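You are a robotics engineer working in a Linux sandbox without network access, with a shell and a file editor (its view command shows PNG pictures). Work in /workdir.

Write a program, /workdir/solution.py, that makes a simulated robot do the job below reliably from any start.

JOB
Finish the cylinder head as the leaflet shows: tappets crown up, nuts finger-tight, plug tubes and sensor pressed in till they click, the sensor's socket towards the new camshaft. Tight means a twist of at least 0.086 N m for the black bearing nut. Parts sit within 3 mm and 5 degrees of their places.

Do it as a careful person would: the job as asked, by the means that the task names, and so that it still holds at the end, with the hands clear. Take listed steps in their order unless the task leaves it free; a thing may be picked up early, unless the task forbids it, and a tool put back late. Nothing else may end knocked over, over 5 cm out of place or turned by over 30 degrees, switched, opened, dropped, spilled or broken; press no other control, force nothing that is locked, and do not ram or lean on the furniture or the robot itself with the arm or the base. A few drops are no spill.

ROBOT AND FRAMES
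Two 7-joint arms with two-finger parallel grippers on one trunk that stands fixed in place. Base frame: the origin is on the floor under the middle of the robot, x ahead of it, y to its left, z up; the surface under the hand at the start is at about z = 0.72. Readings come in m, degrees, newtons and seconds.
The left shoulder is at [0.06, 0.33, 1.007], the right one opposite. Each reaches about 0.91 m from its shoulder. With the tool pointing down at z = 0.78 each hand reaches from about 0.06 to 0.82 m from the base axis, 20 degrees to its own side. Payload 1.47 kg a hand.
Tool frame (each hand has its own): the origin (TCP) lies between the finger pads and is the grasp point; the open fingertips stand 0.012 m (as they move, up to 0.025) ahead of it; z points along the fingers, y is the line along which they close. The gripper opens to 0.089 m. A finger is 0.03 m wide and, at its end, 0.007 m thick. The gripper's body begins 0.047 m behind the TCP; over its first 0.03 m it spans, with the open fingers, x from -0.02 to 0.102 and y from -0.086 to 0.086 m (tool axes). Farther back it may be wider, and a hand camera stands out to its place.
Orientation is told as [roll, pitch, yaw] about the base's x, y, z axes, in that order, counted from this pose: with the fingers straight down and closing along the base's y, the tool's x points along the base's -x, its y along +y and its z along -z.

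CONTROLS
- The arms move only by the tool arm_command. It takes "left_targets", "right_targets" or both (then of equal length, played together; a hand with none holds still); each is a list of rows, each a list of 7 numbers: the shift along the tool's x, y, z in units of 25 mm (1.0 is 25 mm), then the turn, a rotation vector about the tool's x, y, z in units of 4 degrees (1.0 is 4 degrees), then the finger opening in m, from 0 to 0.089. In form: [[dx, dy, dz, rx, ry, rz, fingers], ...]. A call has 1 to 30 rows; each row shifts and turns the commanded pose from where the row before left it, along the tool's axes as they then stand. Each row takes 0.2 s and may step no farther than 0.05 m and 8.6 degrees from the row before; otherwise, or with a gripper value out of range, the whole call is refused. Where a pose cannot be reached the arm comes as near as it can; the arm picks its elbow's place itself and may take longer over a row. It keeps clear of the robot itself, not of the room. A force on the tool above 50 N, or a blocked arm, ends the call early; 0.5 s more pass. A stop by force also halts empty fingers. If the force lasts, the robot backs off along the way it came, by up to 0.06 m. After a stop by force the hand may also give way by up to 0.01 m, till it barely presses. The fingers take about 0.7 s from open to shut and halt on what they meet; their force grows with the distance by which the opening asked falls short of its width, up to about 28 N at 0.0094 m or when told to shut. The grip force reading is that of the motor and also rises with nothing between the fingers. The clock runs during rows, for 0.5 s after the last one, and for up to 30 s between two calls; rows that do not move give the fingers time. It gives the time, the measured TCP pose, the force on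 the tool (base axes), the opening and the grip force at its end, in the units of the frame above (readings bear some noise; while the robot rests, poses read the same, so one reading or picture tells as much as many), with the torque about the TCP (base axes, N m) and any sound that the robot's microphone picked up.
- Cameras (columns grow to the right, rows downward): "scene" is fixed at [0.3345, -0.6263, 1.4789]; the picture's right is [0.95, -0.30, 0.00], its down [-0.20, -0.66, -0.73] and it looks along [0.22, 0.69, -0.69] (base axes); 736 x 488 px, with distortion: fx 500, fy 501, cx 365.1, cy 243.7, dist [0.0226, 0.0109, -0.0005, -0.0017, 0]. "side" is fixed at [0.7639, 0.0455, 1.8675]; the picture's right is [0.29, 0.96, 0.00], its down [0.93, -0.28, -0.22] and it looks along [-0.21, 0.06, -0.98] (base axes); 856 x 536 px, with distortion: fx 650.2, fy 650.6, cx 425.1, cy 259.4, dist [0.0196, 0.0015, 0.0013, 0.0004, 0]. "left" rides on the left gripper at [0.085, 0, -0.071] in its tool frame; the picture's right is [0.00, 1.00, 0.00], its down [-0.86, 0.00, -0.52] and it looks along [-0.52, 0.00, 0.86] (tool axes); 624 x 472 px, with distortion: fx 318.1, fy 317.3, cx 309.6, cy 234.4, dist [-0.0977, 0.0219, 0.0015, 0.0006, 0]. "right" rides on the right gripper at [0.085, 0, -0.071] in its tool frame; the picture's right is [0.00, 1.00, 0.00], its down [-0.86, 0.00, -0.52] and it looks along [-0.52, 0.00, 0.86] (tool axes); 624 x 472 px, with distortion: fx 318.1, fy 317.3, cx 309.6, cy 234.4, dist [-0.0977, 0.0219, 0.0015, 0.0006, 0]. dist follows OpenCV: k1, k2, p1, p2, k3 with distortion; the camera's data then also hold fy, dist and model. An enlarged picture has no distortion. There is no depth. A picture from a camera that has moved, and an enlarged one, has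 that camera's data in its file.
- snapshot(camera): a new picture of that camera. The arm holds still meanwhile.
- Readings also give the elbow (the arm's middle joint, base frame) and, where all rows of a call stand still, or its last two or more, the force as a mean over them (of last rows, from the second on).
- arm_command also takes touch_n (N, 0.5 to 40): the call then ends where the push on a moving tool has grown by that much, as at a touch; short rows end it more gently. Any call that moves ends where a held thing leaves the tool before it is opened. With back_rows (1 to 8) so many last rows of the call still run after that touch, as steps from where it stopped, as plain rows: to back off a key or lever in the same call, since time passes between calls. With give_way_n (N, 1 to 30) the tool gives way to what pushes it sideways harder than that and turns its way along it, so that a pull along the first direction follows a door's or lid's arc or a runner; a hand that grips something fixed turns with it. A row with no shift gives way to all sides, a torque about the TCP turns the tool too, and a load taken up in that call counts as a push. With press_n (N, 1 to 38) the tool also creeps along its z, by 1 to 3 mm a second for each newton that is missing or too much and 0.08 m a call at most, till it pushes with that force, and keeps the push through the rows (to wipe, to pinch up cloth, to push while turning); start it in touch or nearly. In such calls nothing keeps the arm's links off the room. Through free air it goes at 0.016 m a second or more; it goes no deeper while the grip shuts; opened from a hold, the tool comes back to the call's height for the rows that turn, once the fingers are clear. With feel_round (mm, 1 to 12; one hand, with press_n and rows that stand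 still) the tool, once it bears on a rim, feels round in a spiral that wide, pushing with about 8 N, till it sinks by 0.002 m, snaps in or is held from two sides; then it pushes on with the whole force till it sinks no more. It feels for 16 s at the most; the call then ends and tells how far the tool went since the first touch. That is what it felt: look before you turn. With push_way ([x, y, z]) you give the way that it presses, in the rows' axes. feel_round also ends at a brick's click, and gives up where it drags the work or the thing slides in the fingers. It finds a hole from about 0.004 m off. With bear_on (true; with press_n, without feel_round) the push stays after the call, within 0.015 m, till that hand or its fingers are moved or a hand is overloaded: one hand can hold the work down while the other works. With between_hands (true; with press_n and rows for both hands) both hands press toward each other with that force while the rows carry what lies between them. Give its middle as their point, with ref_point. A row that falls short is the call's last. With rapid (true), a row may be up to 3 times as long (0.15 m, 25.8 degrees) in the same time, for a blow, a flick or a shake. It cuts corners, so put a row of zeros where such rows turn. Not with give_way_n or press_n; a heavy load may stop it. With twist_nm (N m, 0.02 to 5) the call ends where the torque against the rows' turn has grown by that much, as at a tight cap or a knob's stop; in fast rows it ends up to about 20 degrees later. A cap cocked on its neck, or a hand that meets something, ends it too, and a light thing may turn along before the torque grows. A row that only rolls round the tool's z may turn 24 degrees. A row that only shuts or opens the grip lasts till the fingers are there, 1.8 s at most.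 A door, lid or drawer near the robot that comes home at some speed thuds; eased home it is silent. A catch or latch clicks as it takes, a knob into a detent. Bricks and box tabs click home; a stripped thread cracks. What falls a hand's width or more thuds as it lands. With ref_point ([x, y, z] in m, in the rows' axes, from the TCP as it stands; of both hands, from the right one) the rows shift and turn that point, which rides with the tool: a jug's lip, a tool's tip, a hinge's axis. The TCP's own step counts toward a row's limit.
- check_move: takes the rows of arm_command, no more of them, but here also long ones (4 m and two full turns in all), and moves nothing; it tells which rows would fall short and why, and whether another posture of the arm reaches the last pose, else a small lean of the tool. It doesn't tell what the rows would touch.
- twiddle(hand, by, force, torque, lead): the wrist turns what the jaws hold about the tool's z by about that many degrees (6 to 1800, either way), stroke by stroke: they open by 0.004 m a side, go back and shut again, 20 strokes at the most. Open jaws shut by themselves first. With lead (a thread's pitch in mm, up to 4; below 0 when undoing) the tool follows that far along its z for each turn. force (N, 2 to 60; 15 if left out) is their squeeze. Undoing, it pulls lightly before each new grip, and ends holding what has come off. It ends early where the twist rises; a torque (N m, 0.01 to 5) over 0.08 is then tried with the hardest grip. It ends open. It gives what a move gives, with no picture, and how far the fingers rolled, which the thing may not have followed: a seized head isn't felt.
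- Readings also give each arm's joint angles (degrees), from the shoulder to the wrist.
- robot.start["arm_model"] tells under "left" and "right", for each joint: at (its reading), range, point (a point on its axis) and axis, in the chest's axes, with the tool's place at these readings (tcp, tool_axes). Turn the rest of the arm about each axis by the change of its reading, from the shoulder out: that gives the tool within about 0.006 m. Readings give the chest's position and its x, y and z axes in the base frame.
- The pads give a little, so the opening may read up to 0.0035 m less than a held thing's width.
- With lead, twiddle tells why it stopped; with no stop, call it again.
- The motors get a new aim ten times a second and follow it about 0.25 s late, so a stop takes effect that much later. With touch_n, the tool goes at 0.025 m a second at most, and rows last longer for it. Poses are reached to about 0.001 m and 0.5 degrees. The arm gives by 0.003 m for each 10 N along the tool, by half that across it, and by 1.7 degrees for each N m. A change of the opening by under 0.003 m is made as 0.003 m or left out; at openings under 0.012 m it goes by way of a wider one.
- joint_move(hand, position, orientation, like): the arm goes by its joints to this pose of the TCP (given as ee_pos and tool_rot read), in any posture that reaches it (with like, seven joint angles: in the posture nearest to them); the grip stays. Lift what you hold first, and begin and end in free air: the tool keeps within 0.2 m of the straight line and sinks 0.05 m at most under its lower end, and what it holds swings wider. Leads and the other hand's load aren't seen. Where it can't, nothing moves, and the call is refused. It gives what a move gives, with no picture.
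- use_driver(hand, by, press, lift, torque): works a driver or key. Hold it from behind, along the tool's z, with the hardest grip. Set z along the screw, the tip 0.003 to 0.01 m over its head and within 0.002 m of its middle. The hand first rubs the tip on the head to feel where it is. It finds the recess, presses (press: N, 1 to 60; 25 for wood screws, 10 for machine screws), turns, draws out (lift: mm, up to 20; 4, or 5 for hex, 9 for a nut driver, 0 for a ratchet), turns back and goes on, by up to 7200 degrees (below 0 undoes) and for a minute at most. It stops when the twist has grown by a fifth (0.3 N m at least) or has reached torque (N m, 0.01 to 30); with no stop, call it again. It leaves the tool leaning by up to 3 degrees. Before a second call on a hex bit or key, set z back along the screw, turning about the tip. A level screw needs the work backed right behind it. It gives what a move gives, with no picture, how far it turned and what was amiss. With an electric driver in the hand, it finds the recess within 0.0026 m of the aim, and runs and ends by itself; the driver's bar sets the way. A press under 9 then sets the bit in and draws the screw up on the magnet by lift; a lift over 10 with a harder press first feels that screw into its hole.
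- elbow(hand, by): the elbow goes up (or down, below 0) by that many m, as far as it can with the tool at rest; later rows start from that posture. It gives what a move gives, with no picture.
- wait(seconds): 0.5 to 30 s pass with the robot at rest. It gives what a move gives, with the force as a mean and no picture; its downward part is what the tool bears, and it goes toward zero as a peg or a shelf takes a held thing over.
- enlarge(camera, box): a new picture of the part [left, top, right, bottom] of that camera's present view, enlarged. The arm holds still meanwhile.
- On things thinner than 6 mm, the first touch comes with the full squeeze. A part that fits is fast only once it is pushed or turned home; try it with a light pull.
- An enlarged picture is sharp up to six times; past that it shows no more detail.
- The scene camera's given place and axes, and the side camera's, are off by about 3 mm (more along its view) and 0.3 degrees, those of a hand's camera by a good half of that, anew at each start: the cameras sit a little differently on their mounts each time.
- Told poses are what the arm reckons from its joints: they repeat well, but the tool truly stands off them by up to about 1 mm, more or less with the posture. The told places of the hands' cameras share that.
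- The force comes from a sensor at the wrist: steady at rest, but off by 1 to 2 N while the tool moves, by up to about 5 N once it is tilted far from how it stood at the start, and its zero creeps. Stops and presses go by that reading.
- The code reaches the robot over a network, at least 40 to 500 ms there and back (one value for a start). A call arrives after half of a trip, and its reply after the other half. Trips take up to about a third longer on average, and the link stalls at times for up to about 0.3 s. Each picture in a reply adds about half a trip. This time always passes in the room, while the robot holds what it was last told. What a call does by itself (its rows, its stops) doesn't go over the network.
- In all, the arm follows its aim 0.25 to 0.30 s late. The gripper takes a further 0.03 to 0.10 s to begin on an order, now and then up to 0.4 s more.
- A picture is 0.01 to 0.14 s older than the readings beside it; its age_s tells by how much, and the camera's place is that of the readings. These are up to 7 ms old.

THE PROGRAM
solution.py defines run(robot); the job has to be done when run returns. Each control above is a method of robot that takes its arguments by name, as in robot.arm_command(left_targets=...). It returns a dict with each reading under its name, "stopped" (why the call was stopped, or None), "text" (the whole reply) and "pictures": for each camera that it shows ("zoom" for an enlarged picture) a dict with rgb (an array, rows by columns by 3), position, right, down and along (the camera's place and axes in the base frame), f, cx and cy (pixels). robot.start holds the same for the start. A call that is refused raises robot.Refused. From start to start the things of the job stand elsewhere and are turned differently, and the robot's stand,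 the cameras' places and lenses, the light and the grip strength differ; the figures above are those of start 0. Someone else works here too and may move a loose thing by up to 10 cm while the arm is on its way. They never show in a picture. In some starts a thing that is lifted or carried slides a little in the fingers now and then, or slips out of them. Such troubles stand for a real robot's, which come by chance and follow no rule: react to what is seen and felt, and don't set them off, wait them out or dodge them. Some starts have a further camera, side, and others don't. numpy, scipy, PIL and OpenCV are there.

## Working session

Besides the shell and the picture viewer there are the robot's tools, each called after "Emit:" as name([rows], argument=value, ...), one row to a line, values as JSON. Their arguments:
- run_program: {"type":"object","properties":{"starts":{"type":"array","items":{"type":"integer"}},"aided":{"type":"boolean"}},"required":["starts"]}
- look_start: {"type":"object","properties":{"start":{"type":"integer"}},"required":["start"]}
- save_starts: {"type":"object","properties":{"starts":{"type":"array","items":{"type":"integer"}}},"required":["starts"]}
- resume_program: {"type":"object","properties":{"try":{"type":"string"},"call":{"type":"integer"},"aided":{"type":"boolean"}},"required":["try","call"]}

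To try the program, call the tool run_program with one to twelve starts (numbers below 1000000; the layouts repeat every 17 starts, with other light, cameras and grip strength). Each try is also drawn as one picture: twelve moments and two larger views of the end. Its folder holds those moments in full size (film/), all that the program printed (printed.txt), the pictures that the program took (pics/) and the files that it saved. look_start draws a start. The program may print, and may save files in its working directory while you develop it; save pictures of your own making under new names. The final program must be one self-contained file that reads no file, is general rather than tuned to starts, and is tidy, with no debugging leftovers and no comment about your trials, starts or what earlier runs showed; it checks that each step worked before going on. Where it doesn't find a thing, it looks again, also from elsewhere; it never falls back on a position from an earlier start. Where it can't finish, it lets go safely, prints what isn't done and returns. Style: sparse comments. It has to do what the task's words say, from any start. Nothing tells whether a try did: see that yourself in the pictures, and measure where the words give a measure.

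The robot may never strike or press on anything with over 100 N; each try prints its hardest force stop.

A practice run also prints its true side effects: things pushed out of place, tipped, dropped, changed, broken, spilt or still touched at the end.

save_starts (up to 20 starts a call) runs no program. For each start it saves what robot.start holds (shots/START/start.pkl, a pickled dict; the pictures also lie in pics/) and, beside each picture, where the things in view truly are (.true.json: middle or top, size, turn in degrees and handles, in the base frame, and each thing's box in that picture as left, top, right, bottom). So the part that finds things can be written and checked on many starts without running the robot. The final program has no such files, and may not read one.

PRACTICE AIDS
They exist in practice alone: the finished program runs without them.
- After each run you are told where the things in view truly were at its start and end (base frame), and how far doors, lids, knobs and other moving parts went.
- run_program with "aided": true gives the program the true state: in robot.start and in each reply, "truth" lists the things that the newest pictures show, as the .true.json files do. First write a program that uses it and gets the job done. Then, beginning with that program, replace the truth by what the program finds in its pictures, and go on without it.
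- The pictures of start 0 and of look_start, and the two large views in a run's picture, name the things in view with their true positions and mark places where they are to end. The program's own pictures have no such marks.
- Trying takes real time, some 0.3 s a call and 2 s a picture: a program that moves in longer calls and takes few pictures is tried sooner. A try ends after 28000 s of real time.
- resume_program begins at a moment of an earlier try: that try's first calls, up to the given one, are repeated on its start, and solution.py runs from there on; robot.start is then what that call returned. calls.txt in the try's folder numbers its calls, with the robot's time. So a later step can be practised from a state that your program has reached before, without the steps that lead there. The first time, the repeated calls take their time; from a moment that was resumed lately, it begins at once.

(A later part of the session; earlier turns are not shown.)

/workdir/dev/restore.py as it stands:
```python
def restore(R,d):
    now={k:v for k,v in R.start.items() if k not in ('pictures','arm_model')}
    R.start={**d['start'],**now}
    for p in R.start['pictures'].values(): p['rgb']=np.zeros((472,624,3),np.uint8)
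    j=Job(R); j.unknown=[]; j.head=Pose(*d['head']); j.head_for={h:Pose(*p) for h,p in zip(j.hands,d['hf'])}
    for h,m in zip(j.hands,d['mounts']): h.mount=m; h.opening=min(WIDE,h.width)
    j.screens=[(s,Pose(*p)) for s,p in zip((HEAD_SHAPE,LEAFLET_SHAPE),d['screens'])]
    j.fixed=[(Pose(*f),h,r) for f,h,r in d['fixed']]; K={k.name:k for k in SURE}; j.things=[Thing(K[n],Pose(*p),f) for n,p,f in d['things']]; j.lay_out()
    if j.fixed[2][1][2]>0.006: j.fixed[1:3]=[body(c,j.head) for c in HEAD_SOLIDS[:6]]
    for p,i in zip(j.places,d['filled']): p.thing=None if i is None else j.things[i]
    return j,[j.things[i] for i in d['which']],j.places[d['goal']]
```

```bash
cd /workdir && cat src/60_job.py
```

```text
# ---------------------------------------------------------------- the job

class Job(Cell):
    def __init__(self, robot):
        super().__init__(robot)
        self.places = []

    def lay_out(self):
        for kind, spots, height, entry in (
                (TAPPET, BORES, 56.4, 13.6), (SENSOR, [SENSOR_HOLE], DECK, 13.6), (CAMSHAFT, [(INLET, 0)], 95.3, 48),
                (CAP, [(INLET, y) for y in SADDLES], 96, 33), (NUT, STUDS, 116, 13), (TUBE, WELLS, 56.4, 13.6)):
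            self.places += [Place(kind, self.head @ Pose(vec(*at, height) * MM), entry * MM) for at in spots]

    def pick(self, move):
        hand, thing, kind = move.hand, move.thing, move.thing.kind
        hand.fingers(move.pick_opening)
        self.go(hand, (thing.pose @ move.pick_turn @ move.grasp).moved(0.07 * Z))
        view = enlarged(hand, around(thing.middle, kind.radius + 0.008), self.screens_for(thing))
        free = freedoms((5, 3, 1.5), (0.5, 6, 2), thing.pose.R) if kind is CAMSHAFT else SLIDE
        pose, quality = max((refine([view], kind.shape, pose, free) for pose in thing.pose @ kind.doubts), key=lambda fit: fit[1])
        if quality < 0.9 * SURE[kind] or norm(pose @ kind.middle - thing.middle) > 0.005:
            raise Trouble(f"the {kind.name} is not where it was")
        if kind is TAPPET and not self.doubt and right_way_round([view], pose) is not pose:
            raise Trouble("the tappet is not crown up")
        if hand.chain.solve((pose @ move.pick_turn @ move.grasp)[None])[1][0] < 1:
            pose = Pose(pose @ kind.middle - thing.pose.R @ kind.middle, thing.pose.R)
        if not kind.period:
            pose = Pose(pose.p, aligning(thing.pose.R[:, 2], pose.R[:, 2]) @ thing.pose.R)
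        thing.pose = pose.moved(hand.drift) @ move.pick_turn
        tool = thing.pose @ move.grasp
        hand.line(tool.moved(0.05 * Z))
        hand.settle(tool.moved(0.05 * Z), 0.0006)
        lowered = hand.aim.moved(-0.05 * Z)
        if not any(hand.line(lowered, 0.005, touch_n=force) for force in (4, 5)):
            hand.shift(0.05 * Z, 0.01)
            raise Trouble(f"the fingers met something at the {kind.name}")
        hand.settle(tool, 0.0004)
        hand.fingers(0.0)
        if not (0.005 if move.makeshift else move.width - 0.0045) < hand.width < move.width + 0.0035:
            hand.fingers(move.pick_opening)
            hand.shift(0.05 * Z, 0.01)
            raise Trouble(f"the fingers did not close well on the {kind.name}")
        grip = thing.pose.inv @ hand.pose
        hand.held, hand.held_width, hand.grip = thing, hand.width, grip @ Pose((grip.inv @ move.grasp).p * Y)
        if not hand.shift((0.004 if move.drags else 0.04) * Z, 0.01):
            raise Trouble(f"the {kind.name} did not come up with the hand")

    def drag(self, move):
        hand, path = move.hand, move.place.path
        hand.follow(through([hand.aim, *(path @ (move.begin.pose.inv @ hand.aim))], 0.005), touch_n=15)
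        hand.shift(-0.004 * Z)
        self.release(hand, move.place_opening)
        hand.lift(0.06)
        self.find_again(move.thing)

    def see_grip(self, hand):
        """Measures how the part sits in the fingers. False if that cannot be made out."""
        kind = hand.held.kind
        view = enlarged(hand, around(hand.pose @ hand.grip.inv @ kind.middle, 1.2 * kind.radius + 0.005))
        tool = hand.pose.moved(-hand.drift)
        guess = tool @ hand.grip.inv
        free = freedoms((0.7, 1, 0.7), (4 * (kind is CAMSHAFT), 0.7, 0), hand.pose.R)
        pose, best = refine([view], kind.shape, guess, free, 0.0015)
        best += 0.06
        free = freedoms((2, 1, 2), (4 * (kind is CAMSHAFT), 4, 0), hand.pose.R)
        for slides in (((0, -4, 4), (0, 4, 8, -4), (0, -10, 10)), ((0, -8, 8), range(-12, 37, 4), (0, -12, 12, -25, 25))):
            for x, z, pitch in itertools.product(*slides):
                slid = tool @ Pose(vec(x, 0, z + 15) * MM, rot(Y, pitch)) @ Pose(-15 * MM * Z) @ hand.grip.inv
                other, quality = refine([view], kind.shape, slid, free)
                quality -= min(0.12, 6 * norm(other @ kind.middle - guess @ kind.middle) + 0.003 * angle_between(other.R, guess.R))
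                if quality > best:
                    pose, best = other, quality
            if best > 0.42:
                break
        if kind is CAMSHAFT:
            rolled = pose @ Pose(R=rot(Y, (0, -15, 15, -30, 30)))
            pose = max((refine([view], kind.shape, start, free) for start in rolled), key=lambda fit: fit[1])[0]
        if kind is NUT:  # too small for one picture to tell its distance
            sight = unit(guess @ kind.middle - view.pose.p)
            pose = pose.moved(sight * (sight @ (guess @ kind.middle - pose @ kind.middle)))
        hand.grip = pose.inv @ tool
        return best > 0.27

    def see_deck(self, hand, place):
        """The place as this hand sees it from where it is."""
        head, lens = self.head_for[hand], hand.lens
        screens = self.screens_for(hand.held) + [(hand.held.kind.shape, hand.pose @ hand.grip.inv)] if hand.held else []
        lens.pose = hand.pose @ LENS
        marks = head @ DECK_SHAPE.outline(head, lens.pose.p, screens + [(finger_shape(hand.width), hand.pose)])[0]
        marks = marks[lens.shows(marks, 10)]
        if len(marks) > 60:
            nearest = marks[np.argsort(norm(marks - place.pose.p))[:170]]
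            view = enlarged(hand, np.vstack([nearest - 0.004, nearest + 0.004]), screens)
            seen, quality = refine([view], DECK_SHAPE, head, freedoms((0.5, 0.5, 0.3), (0, 0, 0.05)), 0.0015, whole=False)
            head = seen if quality > 0.4 else head
        return (head @ self.head.inv @ place.pose).moved(hand.drift)

    def lower(self, hand, tool, entry, force):
        """Brings the held part down until it bears. Gives how far it stays above its goal."""
        above = tool.moved((entry + 0.003) * Z)
        if not hand.line(above, 0.005, touch_n=5):
            return hand.pose.p[2] - tool.p[2]
        hand.settle(above, 0.0002)
        if entry < 0.02 or hand.shift(-(entry - 0.003) * Z, 0.004, touch_n=force):
            hand.shift((tool.p[2] - hand.pose.p[2] - 0.007) * Z, 0.002, touch_n=force)
        return hand.pose.p[2] - tool.p[2]

    def release(self, hand, opening):
        hand.held.pose, hand.held = hand.pose @ hand.grip.inv, None
        hand.fingers(opening)

    def set_down(self, hand, pose, opening, anyhow=False):
        """Puts the held part on the bench, or the sensor upright into the wooden block."""
        thing = hand.held
        self.go(hand, (pose @ hand.grip).moved(0.04 * Z))
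        self.see_grip(hand)
        in_block = thing.kind is SENSOR and pose.R[2, 2] > 0.9 and self.loose(BLOCK)
        if in_block:
            block = min(in_block, key=lambda b: norm(b.pose.p - pose.p))
            view = enlarged(hand, around(block.middle, 0.035),
                            self.screens_for(block, thing) + [(SENSOR_SHAPE, hand.pose @ hand.grip.inv)])
            seen, quality = refine([view], BLOCK_SHAPE, block.pose)
            if quality < 0.7 * SURE[BLOCK] and not anyhow:
                raise Trouble("the wooden block is not where it was")
            block.pose, pose = seen, Pose(seen @ (0.02 * Z) + hand.drift, pose.R)
        balls = placed(hand_balls(opening, hand.width), pose @ hand.grip)
        drop = max(0, BENCH + 0.0015 - (balls[:, 2] - balls[:, 3]).min())
        tool = (pose @ hand.grip).moved(drop * Z)
        if drop:
            hand.line(tool, 0.005, touch_n=5)
        elif self.lower(hand, tool, 0.014, 5) > 0.005 and in_block:
            hand.feel(8, 4)
        if hand.pose.p[2] - tool.p[2] > 0.005 and not anyhow:
            hand.shift(0.04 * Z, 0.01)
            raise Trouble(f"the {thing.kind.name} cannot be set down there")
        self.release(hand, opening)
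        hand.lift(0.06)
        if drop and not anyhow:
            self.find_again(thing)

    def start_thread(self, hand, goal):
        """Turns the held nut on to its stud. Whether it then withstands a light pull."""
        axis, begin = Pose(goal.p), hand.aim
        hand.follow([axis @ Pose(R=rot(Z, -turn)) @ axis.inv @ begin for turn in np.linspace(0, FIRST_TURN, 16)],
                    press_n=4, push_way=(-begin.R[2]).tolist())
        low = hand.pose.p[2]
        hand.shift(0.008 * Z, 0.001, touch_n=10)
        return hand.pose.p[2] - low < 0.003

    def insert(self, move):
        """Brings the held part into its place, as far as it goes with a light push. Gives the place as seen."""
        hand, place, kind, turn = move.hand, move.place, move.place.kind, move.place_turn
        allowed = {NUT: 0.0087, SENSOR: 0.0085, TUBE: 0.008}.get(kind, 0.002)
        for attempt in range(4):
            self.go(hand, (place.pose @ turn @ hand.grip).moved(place.hover * Z))
            before = hand.pose @ hand.grip.inv
            if not self.see_grip(hand):
                raise Trouble(f"the {kind.name} is not seen clearly in the fingers")
            now = hand.pose @ hand.grip.inv
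            slid = norm(now.p - before.p) > 0.0015 or angle_between(now.R, before.R) > 3
            if slid:
                choice = Choice(self, hand, hand.held, place.pose, hand.present_grasp(), fitting=True)
                if not np.isfinite(choice.costs[0]):
                    raise Trouble(f"the {kind.name} has slid too far in the fingers")
                turn, move.place_opening = choice.turns[0], choice.opening(0)
                self.go(hand, (place.pose @ turn @ hand.grip).moved(place.hover * Z))
            goal = self.see_deck(hand, place)
            tool = goal @ turn @ hand.grip
            gap = self.lower(hand, tool, place.entry + 0.003 * slid, 12)
            for width in (1.5, 4):
                if allowed - 0.003 * (kind is NUT and attempt > 0) < gap < place.entry + 0.005:
                    hand.feel(10, width)
                    gap = hand.pose.p[2] - tool.p[2]
            if self.start_thread(hand, goal) if kind is NUT and 0.003 < gap < 0.012 else gap < allowed and kind is not NUT:
                place.pose, move.place_turn = place.pose @ turn, Pose()
                return goal @ turn
            hand.lift(max(0.025, place.hover - gap))
        raise Trouble(f"the {kind.name} does not go into its place")

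    def press_home(self, hand, pose, kind, force):
        """Presses on the part's top with the fingertips."""
        axes = tool_axes(heading(hand.pose.R[:, 1]) - 90) if hand.stands_upright(pose.p) else hand.aim.R
        top = np.vstack(kind.shape.solids)[:, 2].max()
        above = Pose(pose.p + (top + 0.012) * Z - tip_reach(0.012) * axes[:, 2], axes)
        if hand.aim.p[2] < above.p[2] + 0.008:
            hand.lift(max(0.025, above.p[2] + 0.01 - hand.aim.p[2]))
        hand.fingers(0.012)
        hand.line(above, 0.01, touch_n=8)
        hand.settle(above, 0.0005)
        hand.shift(-0.036 * Z, 0.0012, touch_n=force)

    def screw_down(self, hand, goal, height):
        """Runs the nut down its stud from that height and tightens it. False if it did not end tight on the cap."""
        lowest, tight = goal.p + (tip_reach(0.013) + 0.003) * Z, 0
        hand.fingers(0.026)
        for _ in range(6):
            tool = Pose(lowest + height * Z, tool_axes(heading(hand.pose.R[:, 1]) - 90))
            if hand.aim.p[2] > tool.p[2] + 0.02:
                hand.line(tool.moved(0.02 * Z), 0.01)
                hand.settle(tool.moved(0.02 * Z))
            if not tight:
                hand.line(tool, 0.003, touch_n=6)
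                hand.settle(tool, 0.0005)
            rolled = hand.twiddle(by=1080, force=15, torque=TIGHT, lead=float(np.clip(height / MM / 3, 0.05, PITCH)))
            height = max(0, height - PITCH * MM * abs(rolled) / 360)
            tight = tight + 1 if "twist" in str(hand.stopped) else 0
            if tight == 2 or hand.stopped and not tight:
                break
        return tight == 2

    def sits(self, hand, place, views):
        """Where the part at this place is seen to be, and how clearly."""
        kind, goal = place.kind, self.head_for[hand] @ self.head.inv @ place.pose
        free = freedoms((0.5, 2 if kind is CAMSHAFT else 0.5, 2), (1.5, 1.5, 12 if kind is NUT else 2))
        fits = [refine(views, kind.shape, pose.moved(up * Z), free, 0.002, whole=False)
                for up in np.arange(0, 0.015, 0.0035) for pose in goal @ kind.doubts]
        pose, quality = max(fits, key=lambda fit: fit[1] - 15 * abs(fit[0].p[2] - goal.p[2])
                            - 0.02 * np.degrees(np.arccos(min(1, fit[0].R[:, 2] @ goal.R[:, 2]))))
        return self.head @ self.head_for[hand].inv @ pose, quality

    def check(self, hand, place, thing):
        """Looks at a part that was just put in, and again from all sides if it seems wrong. Whether it was seen."""
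        hand.lift(max(0.04, BENCH + 0.17 - hand.aim.p[2]))
        hand.fingers(0.07)
        view = enlarged(hand, around(place.pose @ thing.kind.middle, thing.kind.radius + 0.012), self.screens_for(thing))
        thing.pose, quality = self.sits(hand, place, [view])
        if quality < 0.3 or not place.holds(thing.pose):
            thing.pose, quality = self.sits(hand, place, self.close_views(thing, [hand]))
        return quality > 0.3

    def fit(self, move):
        hand, place = move.hand, move.place
        hand.clicks = 0
        goal = self.insert(move)
        if place.kind in (SENSOR, TUBE):
            hand.shift(-0.014 * Z, 0.0012, touch_n=15)
        self.release(hand, move.place_opening)
        self.finish(move, goal)

    def finish(self, move, goal=None):
        """Presses or screws home a part that stands in its place; with a goal, the hand has just put it there."""
        hand, place, thing, kind = move.hand, move.place, move.thing, move.place.kind
        for attempt in range(goal is None, 3):
            if attempt:
                self.go(hand, (place.pose @ move.place_turn @ hand.grip).moved(place.hover * Z))
                goal = self.see_deck(hand, place)
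            height, fast = max(0, thing.pose.p[2] - goal.p[2]), True
            if kind is NUT:
                fast = self.screw_down(hand, goal, height if attempt else THREAD - PITCH * MM * FIRST_TURN / 360)
            elif kind in (SENSOR, TUBE):
                self.press_home(hand, goal.moved(height * Z), kind, 27 + 5 * attempt)
                fast = hand.clicks > 0 or attempt == 2
            elif attempt:
                self.press_home(hand, goal.moved(height * Z), kind, 10)
            if not self.check(hand, place, thing):
                raise Trouble(f"the {kind.name} is not seen at its place")
            if fast and place.holds(thing.pose):
                thing.pose, thing.fitted, place.thing = place.pose, True, thing
                return
        if kind is NUT:
            thing.fitted = True
            raise Trouble("a nut does not come tight")

    def put_aside(self, move):
        """Sets the held part down on the bench, as it is held."""
        hand, thing = move.hand, move.thing
        places = [move.begin.pose] + [place.pose for place in stopovers(self, thing) if not place.drop and (
            thing.kind is CAMSHAFT or abs(place.pose.R[2, 2] - thing.pose.R[2, 2]) < 0.2)]
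        best = min((Choice(self, hand, thing, pose, hand.present_grasp()) for pose in places),
                   key=lambda choice: choice.costs[0] + 5 * norm(choice.pose.p - hand.pose.p))
        try:
            self.set_down(hand, best.pose @ best.turns[0], best.opening(0), anyhow=True)
        except Trouble:
            if hand.held:
                raise

    def recover(self, move):
        """Empties the hand and looks how things stand. True if the part turns out to be in its place."""
        hand, thing, place = move.hand, move.thing, move.place
        if hand.held:
            self.put_aside(move)
        elif place in self.places and norm((thing.pose.p - place.pose.p)[:2]) < 0.03 and self.doubt < 4:
            thing.pose, last_seen = place.pose, thing.pose
            thing.pose, quality = self.sits(hand, place, self.close_views(thing, [hand]))
            if quality > 0.45 and place.holds(thing.pose, 0.014):
                return True
            thing.pose = last_seen
        self.find_again(thing)
        if place not in self.places and self.doubt > 1:
            self.rescan(place.pose.p, 0.13)
        return False

    def make(self, move):
        self.pick(move)
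        if move.place in self.places:
            self.fit(move)
        elif move.drags:
            self.drag(move)
        else:
            self.set_down(move.hand, move.place.pose @ move.place_turn, move.place_opening, anyhow=move.makeshift)
            if move.makeshift:
                self.find_again(move.thing)

    def next_move(self, place, last):
        for offset in (0.0, 0.05, -0.05):
            if not self.loose(place.kind):
                self.survey(offset)
        for _ in range(3):
            things = sorted(self.loose(place.kind), key=lambda thing: thing is not last)
            if not things:
                raise Trouble(f"a {place.kind.name} was not found")
            on_head = [thing for thing in things if thing.middle[2] > DECK_LEVEL - 0.005]
            if move := on_head and plan_move(self, on_head, place) or plan_move(self, things, place):
                return move
            self.find_again(things[0])
        raise Trouble(f"there is no way to bring a {place.kind.name} to its place")

    def fill(self, place):
        move, last, in_place, self.doubt = None, None, False, 0
        for _ in range(20):
            move = move if in_place else self.next_move(place, last)
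            try:
                (self.finish if in_place else self.make)(move)
                in_place = False
            except Trouble as trouble:
                if move.thing.fitted:
                    raise
                print(f"Trying again: {trouble}.")
                self.doubt += 1
                in_place = self.recover(move)
            if place.thing:
                return
            last = move.thing if move.thing in self.things else self.things[-1]
        raise Trouble(f"a {place.kind.name} could not be fitted")

    def withdraw(self):
        for hand in self.hands:
            if hand.held:
                hand.shift(-0.25 * Z, 0.005, touch_n=4)
                self.release(hand, min(WIDE, hand.width + 0.01))
                hand.shift(0.06 * Z, 0.01)
        lower = min(self.hands, key=lambda hand: hand.pose.p[2])
        self.go(lower, self.parking(lower))


def run(robot):
    job = Job(robot)
    try:
        job.find_head()
        job.take_stock()
        job.lay_out()
        for place in job.places:
            job.fill(place)
    except (Trouble, robot.Refused) as trouble:
        left = [place.kind.name for place in job.places if not place.thing]
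        print(f"Stopped: {trouble}. Not done:", ", ".join(f"{left.count(n)} x {n}" for n in dict.fromkeys(left)) or "all")
    try:
        job.withdraw()
    except (Trouble, robot.Refused) as trouble:
        print(f"The hands are not parked: {trouble}.")
```

```bash
cd /workdir && cat src/40_cell.py
```

```text
# ---------------------------------------------------------------- the workplace

HEAD_SOLIDS = ([brick((-110.5, 89.5), (-150, 150), (0, DECK - 0.5)), brick((-105, 89.5), (-171, 171), (0, 5))]
               + [post(6.5, 5, 10.5, x, y, 12) for x in (-95, 79) for y in (-161, 161)]
               + [brick(INLET + vec(*xs), (y - 8, y + 8), (DECK, top))
                  for y in SADDLES for xs, top in (((-30, -12), 95), ((-12, 12), 83), ((12, 30), 95))]
               + [brick((24, 84), (y - 8, y + 8), (DECK, 116)) for y in SADDLES]
               + [post(4, 95, 128.6, *at, 12) for at in STUDS] + [post(8, 116, 127, *at, 12) for at in EXHAUST_STUDS])
EXHAUST_CAM = [lying(post(*size, 54, 95, 16)) for size in ((12, -140, 160), (27, 157, 166), *[(20, y - 6, y + 6) for _, y in BORES])]
HEAD_SHAPE = Shape(HEAD_SOLIDS + EXHAUST_CAM, DECK_SHAPE.rims + [(ring(14.8, DECK, *at), Z) for at in BORES], 100)
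LEAFLET_SLOPE = 59.7
LEAFLET_SHAPE = Shape([brick((-2, 305), (-213, 213), (-12, 2))], spacing=500)
NEAR_EDGE, FAR_EDGE, SIDE_EDGE = -0.265, 0.435, 0.65
ALL_YAWS = np.arange(0, 360, 20)
COUNT = {CAMSHAFT: 1, SENSOR: 1, BLOCK: 1, TUBE: 3, TAPPET: 6, CAP: 3, NUT: 6}
SURE = {CAMSHAFT: 0.28, SENSOR: 0.33, BLOCK: 0.42, TUBE: 0.33, TAPPET: 0.45, CAP: 0.42, NUT: 0.4}


class Thing:
    def __init__(self, kind, pose, fitted=False):
        self.kind, self.pose, self.fitted = kind, pose, fitted

    @property
    def middle(self):
        return self.pose @ self.kind.middle

    def overlaps(self, bodies, share=0.3):
        return clearance(placed(self.kind.balls * [1, 1, 1, share], self.pose)[None], bodies)[0] < 0

    def bodies(self):
        return [(roller if self.kind is CAMSHAFT else body)(corners / MM, self.pose) for corners in self.kind.shape.solids]


class Cell:
    """What is known about the bench, and the ways of looking at it."""

    def __init__(self, robot):
        self.robot = robot
        self.left, self.right = self.hands = Hand(robot, "left"), Hand(robot, "right")
        self.head = Pose([0.6, 0, BENCH])
        self.head_for = {}
        self.things, self.screens, self.mistaken = [], [], {}
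        self.doubt, self.dice = 0, np.random.default_rng(0)
        self.fixed = [body(brick((-200, 170), (-500, 500), (0, 730)))]
        self.unknown = [body(brick((250, 1200), (-900, 900), (600, 900))), body(brick((750, 1200), (-900, 900), (600, 1020)))]

    def obstacles(self, without=(), floor=True):
        bench = [body(brick((-900, 900), (-900, 900), (-100, 0)), self.head)] * floor
        return self.fixed + self.unknown + bench + [b for t in self.things if t not in without for b in t.bodies()]

    def parking(self, hand):
        middle = self.head_for.get(self.right, Pose([0, -0.1, 0])).p[1]
        return Pose([0.33, max(0.36, middle + 0.45), 1.13] if hand is self.left else [0.27, -0.56, 1.13], tool_axes(180))

    def other(self, hand):
        return self.right if hand is self.left else self.left

    def parked_arm(self, hand):
        pose = self.parking(hand)
        return hand.bodies(pose, hand.chain.solve(pose[None])[0][0])

    def travel(self, hand, goal):
        if norm(hand.aim.p - goal.p) < 0.0005 and angle_between(hand.aim.R, goal.R) < 0.2:
            return True
        other = self.other(hand)
        bodies = self.obstacles([hand.held]) + other.bodies(other.pose, other.q)
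        if rows := hand.held and plan_carry(hand, goal, bodies):
            done = hand.glide(rows)
        elif route := plan_route(hand, goal, bodies):
            rise, legs, fall = route
            done = hand.follow(rise) and all(map(hand.cross, legs)) and hand.follow(fall)
        else:
            return False
        if not done or norm(hand.pose.p - goal.p) > 0.01:
            raise Trouble(f"the {hand.side} arm was stopped on its way")
        return True

    def go(self, hand, pose):
        """Takes the hand to the pose, after the other one has made room."""
        other = self.other(hand)
        if not self.travel(other, self.parking(other)):
            raise Trouble(f"no clear way for the {other.side} arm")
        if not (self.travel(hand, pose) or self.travel(hand, self.parking(hand)) and self.travel(hand, pose)):
            raise Trouble(f"no clear way for the {hand.side} arm")

    def vantage(self, hand, target, offset, yaws=ALL_YAWS):
        """The tool pose for a look at the target from as near the offset as the arm can, and its cost."""
        pulls, turns = [a.ravel() for a in np.meshgrid(np.arange(0, 0.4, 0.02), yaws)]
        eyes = target + offset + pulls[:, None] * unit((hand.chain.shoulder - target) * [1, 1, 0])
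        R = aligning(tool_axes(turns) @ SIGHT, unit(target - eyes)) @ tool_axes(turns)
        poses = Pose(eyes - R @ LENS.p, R)
        q, slack = hand.chain.solve(poses)
        room = clearance(hand.balls(poses, q), self.obstacles([hand.held]) + self.parked_arm(self.other(hand)))
        hidden = HEAD_SHAPE.hides(self.head.inv @ eyes, self.head.inv @ (target + 0.001 * Z)) if self.screens else 0
        costs = 20 * pulls + 0.1 * np.abs(q[:, 6] - hand.q[6]) + 5 * hidden + 100 * ((slack < 4) | (room < 0.03))
        return poses[costs.argmin()], costs.min()

    def nearest_hands(self, target):
        return sorted(self.hands, key=lambda hand: norm(hand.chain.shoulder - target) + 0.1 * norm(hand.pose.p - target))

    def look(self, target, offset, points, hands=None, yaws=ALL_YAWS):
        """A list with one picture of the points, or with none if no camera gets there."""
        for hand, turns in itertools.product(hands or self.nearest_hands(target), (yaws, ALL_YAWS)):
            pose, cost = self.vantage(hand, target, offset, turns)
            if cost < 50:
                try:
                    self.go(hand, pose)
                    return [enlarged(hand, points, self.screens)]
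                except Trouble as trouble:
                    print(f"Looking from elsewhere: {trouble}.")
        return []

    def find_head(self):
        for hand in (self.right, self.left):
            hand.swing(self.parking(hand))
        for x, y in ((0.57, 0), (0.6, 0.2), (0.6, -0.2), (0.45, 0)):
            target = vec(x, y, DECK_LEVEL)
            views = self.look(target, 0.46 * Z, around(target, 0.26), self.hands[::1 if y > 0 else -1])
            poses = search(views, DECK_SHAPE, rest(0), np.arange(-30, 31, 1.5), target - 0.3, target + 0.3,
                           DECK_LEVEL + 0.002, 1.5 * MM, most=5)
            fits = [refine(views, DECK_SHAPE, pose) for pose in poses]
            self.head, quality = max(fits, key=lambda fit: fit[1], default=(self.head, 0))
            if quality > 0.6:
                break
        else:
            raise Trouble("the cylinder head was not found")
        self.unknown = [body(brick((-270, 440), (-650, 650), (0, 66)), self.head),
                        body(brick((160, 440), (-650, 650), (0, 160)), self.head),
                        body(brick((240, 440), (-650, 650), (0, 290)), self.head)]
        for hand in (self.right, self.left):
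            self.calibrate(hand)
        self.head = self.head_for[self.right].towards(self.head_for[self.left], 0.5)
        self.head.p[2] = BENCH
        walls = [brick((-900, 900), (SIDE_EDGE / MM, 900), (0, 1500)), brick((FAR_EDGE / MM, 900), (-900, 900), (0, 1500))]
        self.fixed += [body(corners, self.head) for corners in HEAD_SOLIDS + walls]
        self.fixed += [roller(corners, self.head) for corners in EXHAUST_CAM]
        self.screens.append((HEAD_SHAPE, self.head))

    def calibrate(self, hand):
        """Finds how the camera sits on the hand, from views of the deck from all sides."""
        target, views = self.head @ vec(-0.002, 0.04, DECK * MM), []
        corners = self.head @ (np.array([(x, y, DECK) for x in (-42, 38) for y in (-97, 142)]) * MM)
        for yaw, height in ((270, 0.24), (180, 0.33), (90, 0.24), (180, 0.22), (30, 0.27), (330, 0.27)):
            if self.vantage(hand, target, height * Z, yaw + vec(0, -15, 15))[1] < 50:
                views += self.look(target, height * Z, corners, [hand], yaw + vec(0, -15, 15))
        for view in views:
            view.screens.append((HEAD_SHAPE, self.head))
        mount, place = freedoms((1.5,) * 3, (0.2,) * 3), freedoms((3, 3, 0.3), (0, 0, 0.5))

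        def model(x, view):
            return self.head.varied(x[6:] @ place), view.told @ Pose().varied(x[:6] @ mount)
        x, quality = adjust(views, DECK_SHAPE, model, 10, 0.003)
        if quality < 0.5:
            raise Trouble(f"the {hand.side} camera does not show the deck clearly")
        hand.mount, self.head_for[hand] = x[:6] @ mount, self.head.varied(x[6:] @ place)

    def find_furniture(self, views, low, high):
        """The leaflet and the wooden rests."""
        plan = Plan(views, low, high, BENCH, 2 * MM)
        warmth = [np.where(seen, (image[..., 0] + 5) / (image[..., 2] + 5), np.nan) for image, seen in plan.layers]
        usual = [np.nanmedian(w[(plan.grid[..., 0] < self.head.p[0] + 0.15)]) if np.isfinite(w).any() else 1 for w in warmth]
        paper = np.any([w > 1.2 * min(np.nanmedian(usual), 0.85) for w in warmth], axis=0).astype(np.float32)
        paper *= plan.grid[..., 0] > self.head.p[0] + 0.105
        inside = np.array([(x, y, 0) for x in (3, 9, 20) for y in range(-205, 206, 10)]) * MM
        outside = np.array([(-x, y, 0) for x in (3, 9) for y in range(-205, 206, 20)]
                           + [(5, s * y, 0) for s in (-1, 1) for y in range(216, 250, 3)]) * MM
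        yaws = np.arange(-30, 31)
        scores = (plan.gather(itertools.repeat(paper), inside @ rot(Z, yaw).T)
                  - plan.gather(itertools.repeat(paper), outside @ rot(Z, yaw).T) for yaw in yaws)
        for at, k in plan.peaks(scores, 0.45, 0.1)[:1]:
            board = Pose(at, rot(Z, yaws[k]) @ rot(Y, -LEAFLET_SLOPE))
            self.fixed += [body(LEAFLET_SHAPE.solids[0] / MM, board),
                           body(brick((0, 170), (-213, 213), (0, 15)), Pose(at, rot(Z, yaws[k])))]
            self.screens.append((LEAFLET_SHAPE, board))
            self.unknown = []
        for view in views:
            view.screens += self.screens[1:]
        plan = Plan(views, low, high, BENCH + 0.012, 2 * MM)
        wood = cv2.morphologyEx(plan.where(is_wood), cv2.MORPH_OPEN, np.ones((2, 2)))
        count, labels = cv2.connectedComponents(cv2.dilate(wood, np.ones((19, 19))).astype(np.uint8))
        for label in range(1, count):
            points = plan.grid[(labels == label) & (wood > 0)][:, :2].astype(np.float32)
            (x, y), sides, yaw = cv2.minAreaRect(points)
            if 0.1 < max(sides) < 0.3 and 0.03 < min(sides) < 0.1:
                frame = Pose([x, y, BENCH], rot(Z, yaw + 90 * (sides[0] > sides[1])))
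                w, n = min(sides) / 2 / MM + 1, max(sides) / 2 / MM + 1
                self.fixed += [body(brick((-w, w), *sizes), frame) for sizes in
                               (((-n, n), (0, 12)), ((-n, 24 - n), (0, 34)), ((n - 24, n), (0, 34)))]

    def loose(self, kind):
        return [thing for thing in self.things if thing.kind is kind and not thing.fitted]

    def missing(self, kind):
        return COUNT[kind] - sum(thing.kind is kind for thing in self.things)

    def confirm(self, views):
        """Forgets the loose things that the pictures should show and do not."""
        for thing in [thing for thing in self.things if not thing.fitted and thing.pose.p[2] < BENCH + 0.068]:
            corners = around(thing.middle, 0.6 * thing.kind.radius)
            clear = [view for view in views if view.shows(corners).all()
                     and Edges(view, thing.kind.shape, thing.pose, MM).share > 0.7]
            if clear and max(refine([view], thing.kind.shape, thing.pose)[1] for view in clear) < 0.55 * SURE[thing.kind]:
                self.things.remove(thing)

    def is_free(self, thing):
        """Whether a loose part can be there at all."""
        at = self.head.inv @ thing.middle
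        taken = [b for other in self.things if other is not thing for b in other.bodies()]
        buried = thing.kind is not CAMSHAFT and Thing(thing.kind, thing.pose.moved(0.004 * Z)).overlaps(self.fixed)
        return at[0] > NEAR_EDGE - 0.005 and abs(at[1]) < SIDE_EDGE and at[2] > 0.002 and not (buried or thing.overlaps(taken))

    def close_views(self, thing, hands=None):
        """Pictures of a part from above and from two sides."""
        at, far = thing.middle, 0.21 + 0.9 * thing.kind.radius
        corners, hands = around(at, thing.kind.radius + 0.015), hands or self.nearest_hands(at)
        views = self.look(at, far * Z, corners, hands)
        offsets = rot(Z, heading(thing.pose.R[:, 2]) + np.arange(0, 360, 30)) @ rot(Y, 40) @ (far * Z)
        costs = np.array([self.vantage(hands[0], at, offset)[1] for offset in offsets])
        costs += 1.5 * np.abs(np.sin(np.radians(np.arange(0, 360, 30))))
        for _ in range(2):
            best = offsets[costs.argmin()]
            views += self.look(at, best, corners, hands)
            costs += 20 * np.maximum(0, 0.3 + unit(offsets[:, :2]) @ unit(best[:2]))
        for view in views:
            view.screens = view.screens[:1] + self.screens_for(thing)
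        return views

    def examine(self, thing):
        """Makes out how a part lies. False if it is not there."""
        kind, views, at = thing.kind, self.close_views(thing), thing.middle
        size, starts = kind.radius + 0.015, [thing.pose]
        for lie in kind.lies:
            lie = lie.moved(DECK * MM * Z * (at[2] > DECK_LEVEL))
            starts += [pose for _, pose in spot(views[:1], kind, lie, at - size, at + size, 2)]
        starts = [pose for start in starts for pose in start @ kind.doubts]

        def fitted(poses, free):
            fits = [refine(views, kind.shape, pose, free, 0.004) for pose in poses]
            return [(quality - 0.04 * (free is TUMBLE), pose) for pose, quality in fits if kind.looks_right(views, pose)]
        fits = sorted(fitted(starts, SLIDE) + fitted(starts, TUMBLE), key=lambda fit: -fit[0])
        for _ in range(2):
            if fits and (fits[0][0] < 0.55 or kind is CAMSHAFT):
                others = [pose for _, best in fits[:1 if kind is CAMSHAFT else 3] for pose in kind.askew(best, views[0].pose.p)]
                fits = sorted(fits + fitted(others, TUMBLE), key=lambda fit: -fit[0])
        quality, thing.pose = fits[0] if fits else (0, thing.pose)
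        if kind is TAPPET:
            thing.pose = right_way_round(views, thing.pose)
        return quality > SURE[kind]

    def recognise(self, views, low, high, closely=True):
        """Looks for the missing things in the pictures, kind by kind: as they usually lie, or closely and in every way."""
        self.confirm(views)
        for view in views:
            view.screens += [(thing.kind.shape, thing.pose) for thing in self.things]
        for kind in filter(self.missing, COUNT):
            lies = kind.lies[:None if closely else 1 + (kind in (SENSOR, CAMSHAFT))]
            fits = [fit for lie in lies for fit in spot(views, kind, lie, low, high)]
            deck = np.maximum(low, self.head.p - [0.13, 0.16, 0]), np.minimum(high, self.head.p + [0.11, 0.16, 0])
            if closely and np.all((deck[1] - deck[0])[:2] > 2 * kind.radius):
                fits += [fit for lie in kind.rests for fit in spot(views, kind, lie.moved(DECK * MM * Z), *deck, 12)]
            larger = [b for other in self.things for b in other.bodies()] + self.fixed * (kind is NUT and not closely)
            fits = [(quality - 0.17 * Thing(kind, pose).overlaps(larger, 1.1), Thing(kind, pose)) for quality, pose in fits]
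            doubted = self.mistaken.setdefault(kind, [])
            most = len(doubted) + 3
            for quality, thing in sorted(fits, key=lambda fit: -fit[0]):
                if self.missing(kind) and quality > SURE[kind] * (0.85 if closely else 1) and self.is_free(thing) \
                        and len(doubted) < most and all(norm(thing.middle - at) > 0.008 for at in doubted):
                    at = thing.middle
                    if not closely and kind is not CAMSHAFT or self.examine(thing) and self.is_free(thing):
                        self.things.append(thing)
                        for view in views:
                            view.screens.append((kind.shape, thing.pose))
                    else:
                        doubted.append(at)

    def survey(self, offset=0.0):
        """Looks over the whole bench."""
        views, first = [], not self.things
        for x, y in ((-0.12, 0.37), (0.17, 0.37), (0.17, 0), (0.17, -0.37), (-0.12, -0.37), (-0.12, 0)):
            target = self.head @ vec(x - offset, y + offset, 0.01)
            corners = target + np.array([(a, b, 0) for a in (-0.16, 0.16) for b in (-0.21, 0.21)])
            views += self.look(target, 0.49 * Z, corners, yaws=vec(180, 170, 190, 0, 10, 350))
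        low, high = self.head.p + [NEAR_EDGE - 0.015, -0.6, 0], self.head.p + [0.36, 0.6, 0]
        if first:
            self.find_furniture(views, low, high)
        self.recognise(views, low, high, closely=not first)

    def take_stock(self):
        for offset in (0.0, 0.06, -0.05):
            if any(map(self.missing, COUNT)):
                self.survey(offset)

    def rescan(self, point, radius):
        """Looks afresh round a point."""
        target = vec(*point[:2], BENCH + 0.01)
        if np.all(np.abs(self.head.inv @ target)[:2] < [0.115, 0.15]):
            target[2] = DECK_LEVEL + 0.01
        views = self.look(target, min(0.2 + radius, 0.45) * Z, around(target, radius))
        self.recognise(views, target - radius, target + radius)

    def find_again(self, thing):
        """Looks for a thing round its last known place, then farther and farther away."""
        self.things, self.mistaken = [other for other in self.things if other is not thing], {}
        for radius in (0.05, 0.14):
            if self.missing(thing.kind):
                self.rescan(thing.middle, radius + thing.kind.radius)
        if self.missing(thing.kind):
            self.survey()

    def screens_for(self, *without):
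        return self.screens + [(t.kind.shape, t.pose) for t in self.things if t not in without]
```

```bash
cd /workdir && cat src/05_shapes.py | sed -n 60,123p | cut -c1-200; cat src/35_search.py; cat dev/pl.py; cat dev/lib.py | head -60
```

```text
    def hides(self, points, eye):
        hidden = np.zeros(len(points), bool)
        rays = unit(points - eye)
        for planes, corners in zip(self.hulls, self.solids):
            middle = corners.mean(0)
            near = norm(np.cross(rays, middle - eye)) < norm(corners - middle).max()
            if not near.any():
                continue
            begin = points[near] @ planes[:, :3].T + planes[:, 3] + 0.0001
            change = (eye - points[near]) @ planes[:, :3].T
            cross = -begin / np.where(change == 0, 1e-12, change)
            hidden[near] |= np.where(change < 0, cross, 0).max(1) < np.where(change >= 0, cross, 1).min(1)
        return hidden

    def gap(self, balls):
        """For each set of balls, about the smallest gap to the solids."""
        return np.min([((balls[..., :3] @ planes[:, :3].T + planes[:, 3]).max(-1) - balls[..., 3]).min(-1)
                       for planes in self.hulls], axis=0)

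    def outline(self, pose, eye, screens=()):
        """The edge points that the eye sees, with their tangents, in the shape's own frame."""
        own = pose.inv @ eye
        one, other = [((own - self.points) * n).sum(1) > 0 for n in (self.one, self.other)]
        seen = np.flatnonzero((one != other) | (one & self.sharp))
        for shape, place in [(self, pose), *screens]:
            seen = seen[~shape.hides(place.inv @ pose @ self.points[seen], place.inv @ eye)]
        return self.points[seen], self.tangents[seen]


def lobe(y, nose):
    a = np.radians(nose)
    return lying(np.vstack([post(14.7, y - 6, y + 6, n=32), post(7.5, y - 6, y + 6, 14 * np.cos(a), 14 * np.sin(a), 32)]))


DECK, INLET = 70, -67
DECK_LEVEL = BENCH + DECK * MM
SADDLES = (-82, 0, 82)
BORES = [(INLET, y + side) for y in SADDLES for side in (-23, 23)]
STUDS = [(INLET + side, y) for y in SADDLES for side in (-21, 21)]
WASHERS = [(x, y) for x in (-28, 24) for y in (-41, 41, 130)]
WELLS, SENSOR_HOLE = [(0, y) for y in SADDLES], (0, -130)
EXHAUST_STUDS = [(x, y) for x in (33, 75) for y in SADDLES]

DECK_SHAPE = Shape([], [(ring(radius, z, *at, n), Z) for spots, radius, z, n in (
    (WASHERS, 5.2, DECK + 2.2, 24), (WASHERS, 8.9, DECK + 2.2, 32), (WELLS, 13.7, DECK, 40), ([SENSOR_HOLE], 7.1, DECK, 32),
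    (STUDS + EXHAUST_STUDS, 3.1, 128.7, 16)) for at in spots], 3)
TAPPET_SHAPE = Shape([turned((13.2, 0), (14, 0.8), (14, 23.2), (13.2, 24))])
SENSOR_SHAPE = Shape([brick((-11.9, 11.9), (-10.9, 10.9), (0, 15.3), 2.4, 3), brick((-26.4, -10), (-6.9, 6.9), (3.1, 12.8), 1.3, 3),
                      turned((5.1, -13.6), (6.5, -12.1), (6.5, 1)), post(6.7, -8.2, -6.6)], spacing=0.8)
CAM_SHAPE = Shape([lying(post(*size, n=32)) for size in ((11, -139, 160), (24, 158, 165), (14.4, 69.3, 72), (14.4, 92, 94.7),
                                                          *[(11.8, y - 9, y + 9) for y in SADDLES])]
                  + [lobe(y + side, nose) for y, nose in zip(SADDLES, (-30, 210, 90)) for side in (-23, 23)], spacing=2.5)
CAP_SIDE = [(30.1, 0), (30.1, 19.3), (13.7, 19.3), (13.7, 20.1)]
CAP_SHAPE = Shape([brick(xs, (-8.05, 8.05), zs) for xs, zs in
                   (((-30.1, -12.7), (0, 20)), ((12.7, 30.1), (0, 20)), ((-12.7, 12.7), (12.2, 20)))],
                  [(ring(r, z, x, n=24), way) for x in (-21.1, 21.1) for r, z, way in ((4.5, 20.1, Z), (5.6, 0, -Z))]
                  + [(np.array([(s * x, y, 20.1) for x, y in ((14.3, 7.4), (29.5, 7.4), (29.5, -7.4), (14.3, -7.4))]), Z)
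                     for s in (-1, 1)],
                  edges=extruded([*(ring(12.7, 0, n=32)[16::-1, :2] * [1, 0.96]), *CAP_SIDE, *(vec(-1, 1) * CAP_SIDE[::-1])], 8.05))
NUT_SHAPE = Shape([post(8.4, 0, 1.4), post(7.58, 1, 11.1, n=6)], [(ring(4.35, 11.1), Z), (ring(4.35, 0), -Z)], 0.7)
TUBE_SHAPE = Shape([turned((11.7, 0), (12.4, 0.7), (12.4, 60)), post(13.7, 55.5, 64)],
                   [(ring(9.7, 64), Z), (ring(9.7, 0), -Z)])
BLOCK_SHAPE = Shape([brick((-20, 20), (-20, 20), (0, 20), 1)], [(ring(8.4, 20), Z), (ring(7.3, 19), Z)], 2)


# ---------------------------------------------------------------- searching the bench

class Plan:
    """Pictures redrawn on a level rectangle."""

    def __init__(self, views, low, high, height, cell=MM):
        self.low, self.cell, self.height = np.array(low[:2]), cell, height
        xs, ys = np.meshgrid(*[np.arange(low[k], high[k], cell) for k in (0, 1)], indexing="ij")
        self.grid = np.stack([xs, ys, np.full_like(xs, height)], -1)
        self.layers = []
        for view in views:
            uv = view.project(self.grid)
            open_to_view = np.zeros(view.image.shape[:2], np.uint8)
            open_to_view[4:-4, 4:-4] = 1
            for shape, pose in view.screens:
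                for rim, _ in shape.rims if height > DECK_LEVEL else ():
                    cv2.polylines(open_to_view, [view.project(pose @ (rim * MM)).astype(np.int32)], False, 0,
                                  int(3 + 0.002 * view.focal[0] / norm(view.pose.p - pose.p)))
                for corners in shape.solids:
                    if (pose @ corners)[:, 2].max() > (DECK_LEVEL if height > DECK_LEVEL else BENCH + 0.007):
                        cv2.fillConvexPoly(open_to_view, cv2.convexHull(view.project(pose @ corners).astype(np.int32)), 0)
            blur = 0.5 * cell * view.focal[0] / (view.pose.p[2] - height)
            self.layers.append((sample(cv2.GaussianBlur(view.image, (0, 0), blur), uv), sample(open_to_view, uv) > 0))

    def where(self, test):
        return np.any([test(image) & seen for image, seen in self.layers], axis=0).astype(np.float32)

    def edges(self):
        """How clear an edge each cell has, for eight directions of its normal."""
        maps = np.zeros((8, *self.grid.shape[:2]), np.float32)
        for image, seen in self.layers:
            if seen.any():
                part = tuple(slice(i.min(), i.max() + 1) for i in np.nonzero(seen))
                gx, gy = [cv2.Sobel(image[part], -1, dx, 1 - dx, scale=0.25) for dx in (0, 1)]
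                slopes = [norm(gx * np.cos(a) + gy * np.sin(a)) for a in np.arange(8, dtype=np.float32) * np.pi / 8]
                level = norm(image[part]) + 25
                for k in range(8):
                    contrast = np.maximum(slopes[k] - 1.3 * slopes[k - 4] - 1.5, 0) / level * seen[part]
                    maps[k][part] = np.maximum(maps[k][part], contrast ** 2 / (contrast ** 2 + 0.08 ** 2))
        return maps

    def gather(self, maps, offsets):
        """For each cell, the mean of the maps at these offsets from it."""
        total = np.zeros(self.grid.shape[:2], np.float32)
        for image, step in zip(maps, np.round(offsets[:, :2] / self.cell).astype(int)):
            if np.all(np.abs(step) < total.shape):
                to, source = [tuple(slice(max(0, s * d), n + min(0, s * d)) for d, n in zip(step, total.shape))
                              for s in (-1, 1)]
                total[to] += image[source]
        return total / len(offsets)

    def peaks(self, scores, least, apart):
        """The best places of a series of score maps, best first, each with the number of its map."""
        best, which = np.zeros(self.grid.shape[:2], np.float32), np.zeros(self.grid.shape[:2], int)
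        for k, score in enumerate(scores):
            which[score > best] = k
            best = np.maximum(best, score)
        tops = (best > least) & (best == cv2.dilate(best, np.ones((int(apart / self.cell) | 1,) * 2)))
        return [(self.grid[tops][i], which[tops][i]) for i in np.argsort(-best[tops])]


def search(views, shape, lie, yaws, low, high, level, cell=MM, colour=None, most=25):
    """Likely poses of a shape that lies in a given way; level is the height of its clearest edges."""
    plan = Plan(views, low, high, level, cell)
    maps, tint = plan.edges(), plan.where(colour[0]) if colour else None
    middle = plan.grid.mean((0, 1))
    eye = views[0].pose.p if len(views) == 1 else middle + 0.5 * Z
    poses = [Pose([*middle[:2], lie.p[2]], rot(Z, yaw) @ lie.R) for yaw in yaws]

    def flat(points):
        return eye + (points - eye) * (level - eye[2]) / (points - eye)[:, 2:] - middle

    def score(pose):
        points, tangents = [a[::1 + len(a) // 110] for a in shape.outline(pose, eye)]
        offsets = flat(pose @ points)
        ways = np.round(heading(flat(pose @ (points + 1e-4 * tangents)) - offsets) / 22.5 + 4).astype(int) % 8
        fit = plan.gather([maps[k] for k in ways], offsets)
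        return fit * (plan.gather(itertools.repeat(tint), flat(pose @ (colour[1] * MM))) > 0.3) if colour else fit

    return [Pose([*at[:2], lie.p[2]], poses[k].R) for at, k in plan.peaks(map(score, poses), 0.25, 8 * cell)[:most]]


def right_way_round(views, pose):
    """A tappet's pose, turned end for end if its dark hollow is seen at the other end."""
    votes = 0
    for view, (z, sign) in itertools.product(views, ((0, -1), (24, 1))):
        facing = sign * pose.R[:, 2] @ unit(view.pose.p - pose.p)
        inner, *rim = [np.median(view.colours(pose @ (ring(r, z) * MM)).sum(1)) for r in (9.7, 11.9, 12.4, 12.9)]
        votes += (facing > 0.3) * facing * sign * np.clip(inner / max(rim) - 0.55, -0.3, 0.3)
    return pose if votes >= 0 else pose @ Pose(24 * MM * Z, rot(X, 180))


def spot(views, kind, lie, low, high, most=25):
    """Parts of a kind that lie in a given way, as (quality, pose)."""
    top = (lie @ np.vstack(kind.shape.solids))[:, 2].max()
    upright = abs(lie.R[2, 2]) > 0.99
    period = (kind.period or 1) if upright else 360
    level = top if upright and kind is not CAMSHAFT else (lie @ kind.middle)[2]
    cell = 2 * MM if kind is CAMSHAFT else MM
    yaws = np.arange(0, period, np.degrees(3 * cell / kind.radius))
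    found = []
    for pose in search(views, kind.shape, lie, yaws, low, high, level, cell, kind.colour, most):
        near = [view for view in views if view.shows(pose @ kind.middle, -kind.radius * view.focal[0])]
        fits = [refine(group, kind.shape, pose)
                for group in ([near] if kind is CAMSHAFT else [[view] for view in near])]
        pose, quality = max(fits, key=lambda fit: fit[1], default=(pose, 0))
        if kind.looks_right(near, pose):
            found.append((quality, pose))
    return found
# pl.py state [goal index...|all] : plans the whole chain offline
from lib import *
def chain(j,goal,quiet=False):
    last=None
    for _ in range(7):
        t=time.time()
        things=sorted(j.loose(goal.kind),key=lambda t:t is not last)
        m=plan_move(j,things,goal) if things else None
        if m is None: print(' ',j.places.index(goal),'FAIL',[mm(j.head.inv@t.middle) for t in things],f'{time.time()-t:.0f}s'); return
        a,b=m.thing.pose@m.pick_turn@m.grasp,m.place.pose@m.place_turn@m.grasp; L=lambda p:round(np.degrees(np.arccos(min(1,-p.R[2,2]))))
        h=copy.copy(m.hand); h.aim=a.moved(0.04*Z); h.q=h.chain.solve(h.aim[None])[0][0]; h.held,h.grip,h.width,h.opening=m.thing,m.grasp,m.width,0
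        r=None if m.drags else plan_carry(h,b.moved(m.place.hover*Z),j.obstacles([m.thing])+j.parked_arm(j.other(m.hand)))
        cr=f'carry{len(r)}/{max((p@m.grasp.inv@m.thing.kind.middle)[2] for p in r)*1000-720:.0f}' if r else 'drag' if m.drags else 'NOCARRY'
        sl=[round(h.chain.solve(p[None])[1][0]) for p in (a,b)]
        if quiet and m.cost<10 and r and not m.makeshift: print(f' {j.places.index(goal)}{m.hand.side[0]}{"v"*(m.place is not goal)}',end='')
        else: print(f'\n'*quiet+f'  {j.places.index(goal)} {m.thing.kind.name} {m.hand.side[0]} c{m.cost:.1f} w{m.width*1000:.0f} lean {L(a)}>{L(b)} room {m.begin.rooms[m.k]*1000:.0f}/{m.end.rooms[m.k]*1000:.0f} sl{sl}',(m.thing.middle*1000).round()[:2],'GOAL' if m.place is goal else f'{(m.place.pose.p*1000).round()} z{m.place.pose.R[2,2]:.1f} drop{m.place.drop}',cr,'pinch'*m.makeshift,f'{time.time()-t:.0f}s')
        m.thing.pose=m.place.pose@m.place_turn; last=m.thing
        if m.place is goal: m.thing.fitted=True; goal.thing=m.thing; return
if __name__=='__main__':
    j,th,goal=state(sys.argv[1])
    if sys.argv[2:]==['all']:
        for p in j.places:
            if not p.thing: chain(j,p,True)
        print()
    else:
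        for i in sys.argv[2:] or [j.places.index(goal)]: chain(j,j.places[int(i)])
import os, glob, json, sys, time, pickle, numpy as np, cv2
_src=''.join(open(f).read() for f in sorted(glob.glob('/workdir/src/*.py')))
exec(compile(_src,'solution.py','exec'))
np.set_printoptions(precision=2,suppress=True,linewidth=170)
def load(f,mount=np.zeros(6)):
    j=json.load(open(f[:-4]+'.json')); j['rgb']=cv2.imread(f)[...,::-1].copy(); v=View(j,mount); v.name=f.split('/')[-1][:-4]; v.rgb=j['rgb']; return v
def draw(v,items,gain=1.0,up=1):
    im=np.ascontiguousarray(np.clip(255*(v.rgb[...,::-1]/255.)**(1/gain),0,255).astype(np.uint8))
    if up!=1: im=cv2.resize(im,None,fx=up,fy=up,interpolation=cv2.INTER_CUBIC)
    for it in items:
        sh,pose=it[:2]; P,_=sh.outline(pose,v.pose.p,v.screens)
        for u in (v.project(pose@P)+0.5)*up-0.5:
            if np.all(np.abs(u)<5000): cv2.circle(im,tuple(np.round(u*16).astype(int).tolist()),9,(0,255,0),-1,cv2.LINE_AA,4)
        if len(it)>2: cv2.putText(im,it[2],tuple((np.clip(v.project(pose.p),-999,2000)*up+[12,0]).astype(int).tolist()),0,0.45,(0,255,255),1)
    cv2.putText(im,v.name,(2,12),0,0.45,(255,255,0),1)
    return im
def mont(ims,cols,w,out='/tmp/m.png'):
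    ims=[cv2.resize(i,(w,int(w*ims[0].shape[0]/ims[0].shape[1])),interpolation=cv2.INTER_AREA) for i in ims]
    ims+= [np.zeros_like(ims[0])]*(-len(ims)%cols)
    cv2.imwrite(out,np.vstack([np.hstack(ims[i:i+cols]) for i in range(0,len(ims),cols)]))
def centre(vs,z):
    v=vs[0]; r=v.pose.R@np.r_[((v.size-1)/2-v.centre)/v.focal,1]; return v.pose.p+r*(z-v.pose.p[2])/r[2]

def mm(v): return np.round(np.asarray(v)*1000,1).tolist()
def dg(R): return np.round(np.degrees(rotvec(R)),1).tolist()
log=print
def blob(f):
    import os
    d=pickle.load(open(f,'rb')); d['start']['pictures']={}
    for side in ('left','right'):
        j=json.load(open(os.path.dirname(f)+f'/pics/000_{side}.json')) if 'lens' not in d else d['lens'][side]
        d['start']['pictures'][side]=j
    return d
exec(open('/workdir/dev/restore.py').read())
def state(f):
    d=blob(f); return restore(type('R',(),{'start':{}}),d)
def loadv(j,f,width=WIDE):
    v=load(f); tool=v.told@LENS.inv
    best=min(j.hands,key=lambda h:norm(h.chain.shoulder-v.told.p)); v=load(f,best.mount); v.screens=[(finger_shape(width),tool)]+j.screens; return v
def pics(R):
    calls=[int(l.split()[0]) for l in open(R+'/calls.txt') if 'enlarge' in l]
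    fs=sorted(glob.glob(R+'/pics/*zoom.png'),key=lambda f:int(f.split('/')[-1].split('_')[0]))
    return dict(zip(calls[-len(fs):],fs))
def exam(f):
    d=pickle.load(open(f,'rb')); vs=[]
    for x in d['views']:
        v=View.__new__(View); v.__dict__.update(x); v.image=x['image'].astype(np.float32); v.told=Pose(*x['told']); v.pose=Pose(*x['pose'])
        v.screens=[(_shape(s),Pose(p,R)) for s,p,R in x['screens']]; v.rgb=v.image.astype(np.uint8); v.name=f[-8:-4]; vs.append(v)
    return {k.name:k for k in COUNT}[d['kind']],vs,Pose(*d['start']),Pose(*d['pose'])
def _shape(s):
    return HEAD_SHAPE if len(s)==len(HEAD_SHAPE.solids) else Shape(s,spacing=100)
```

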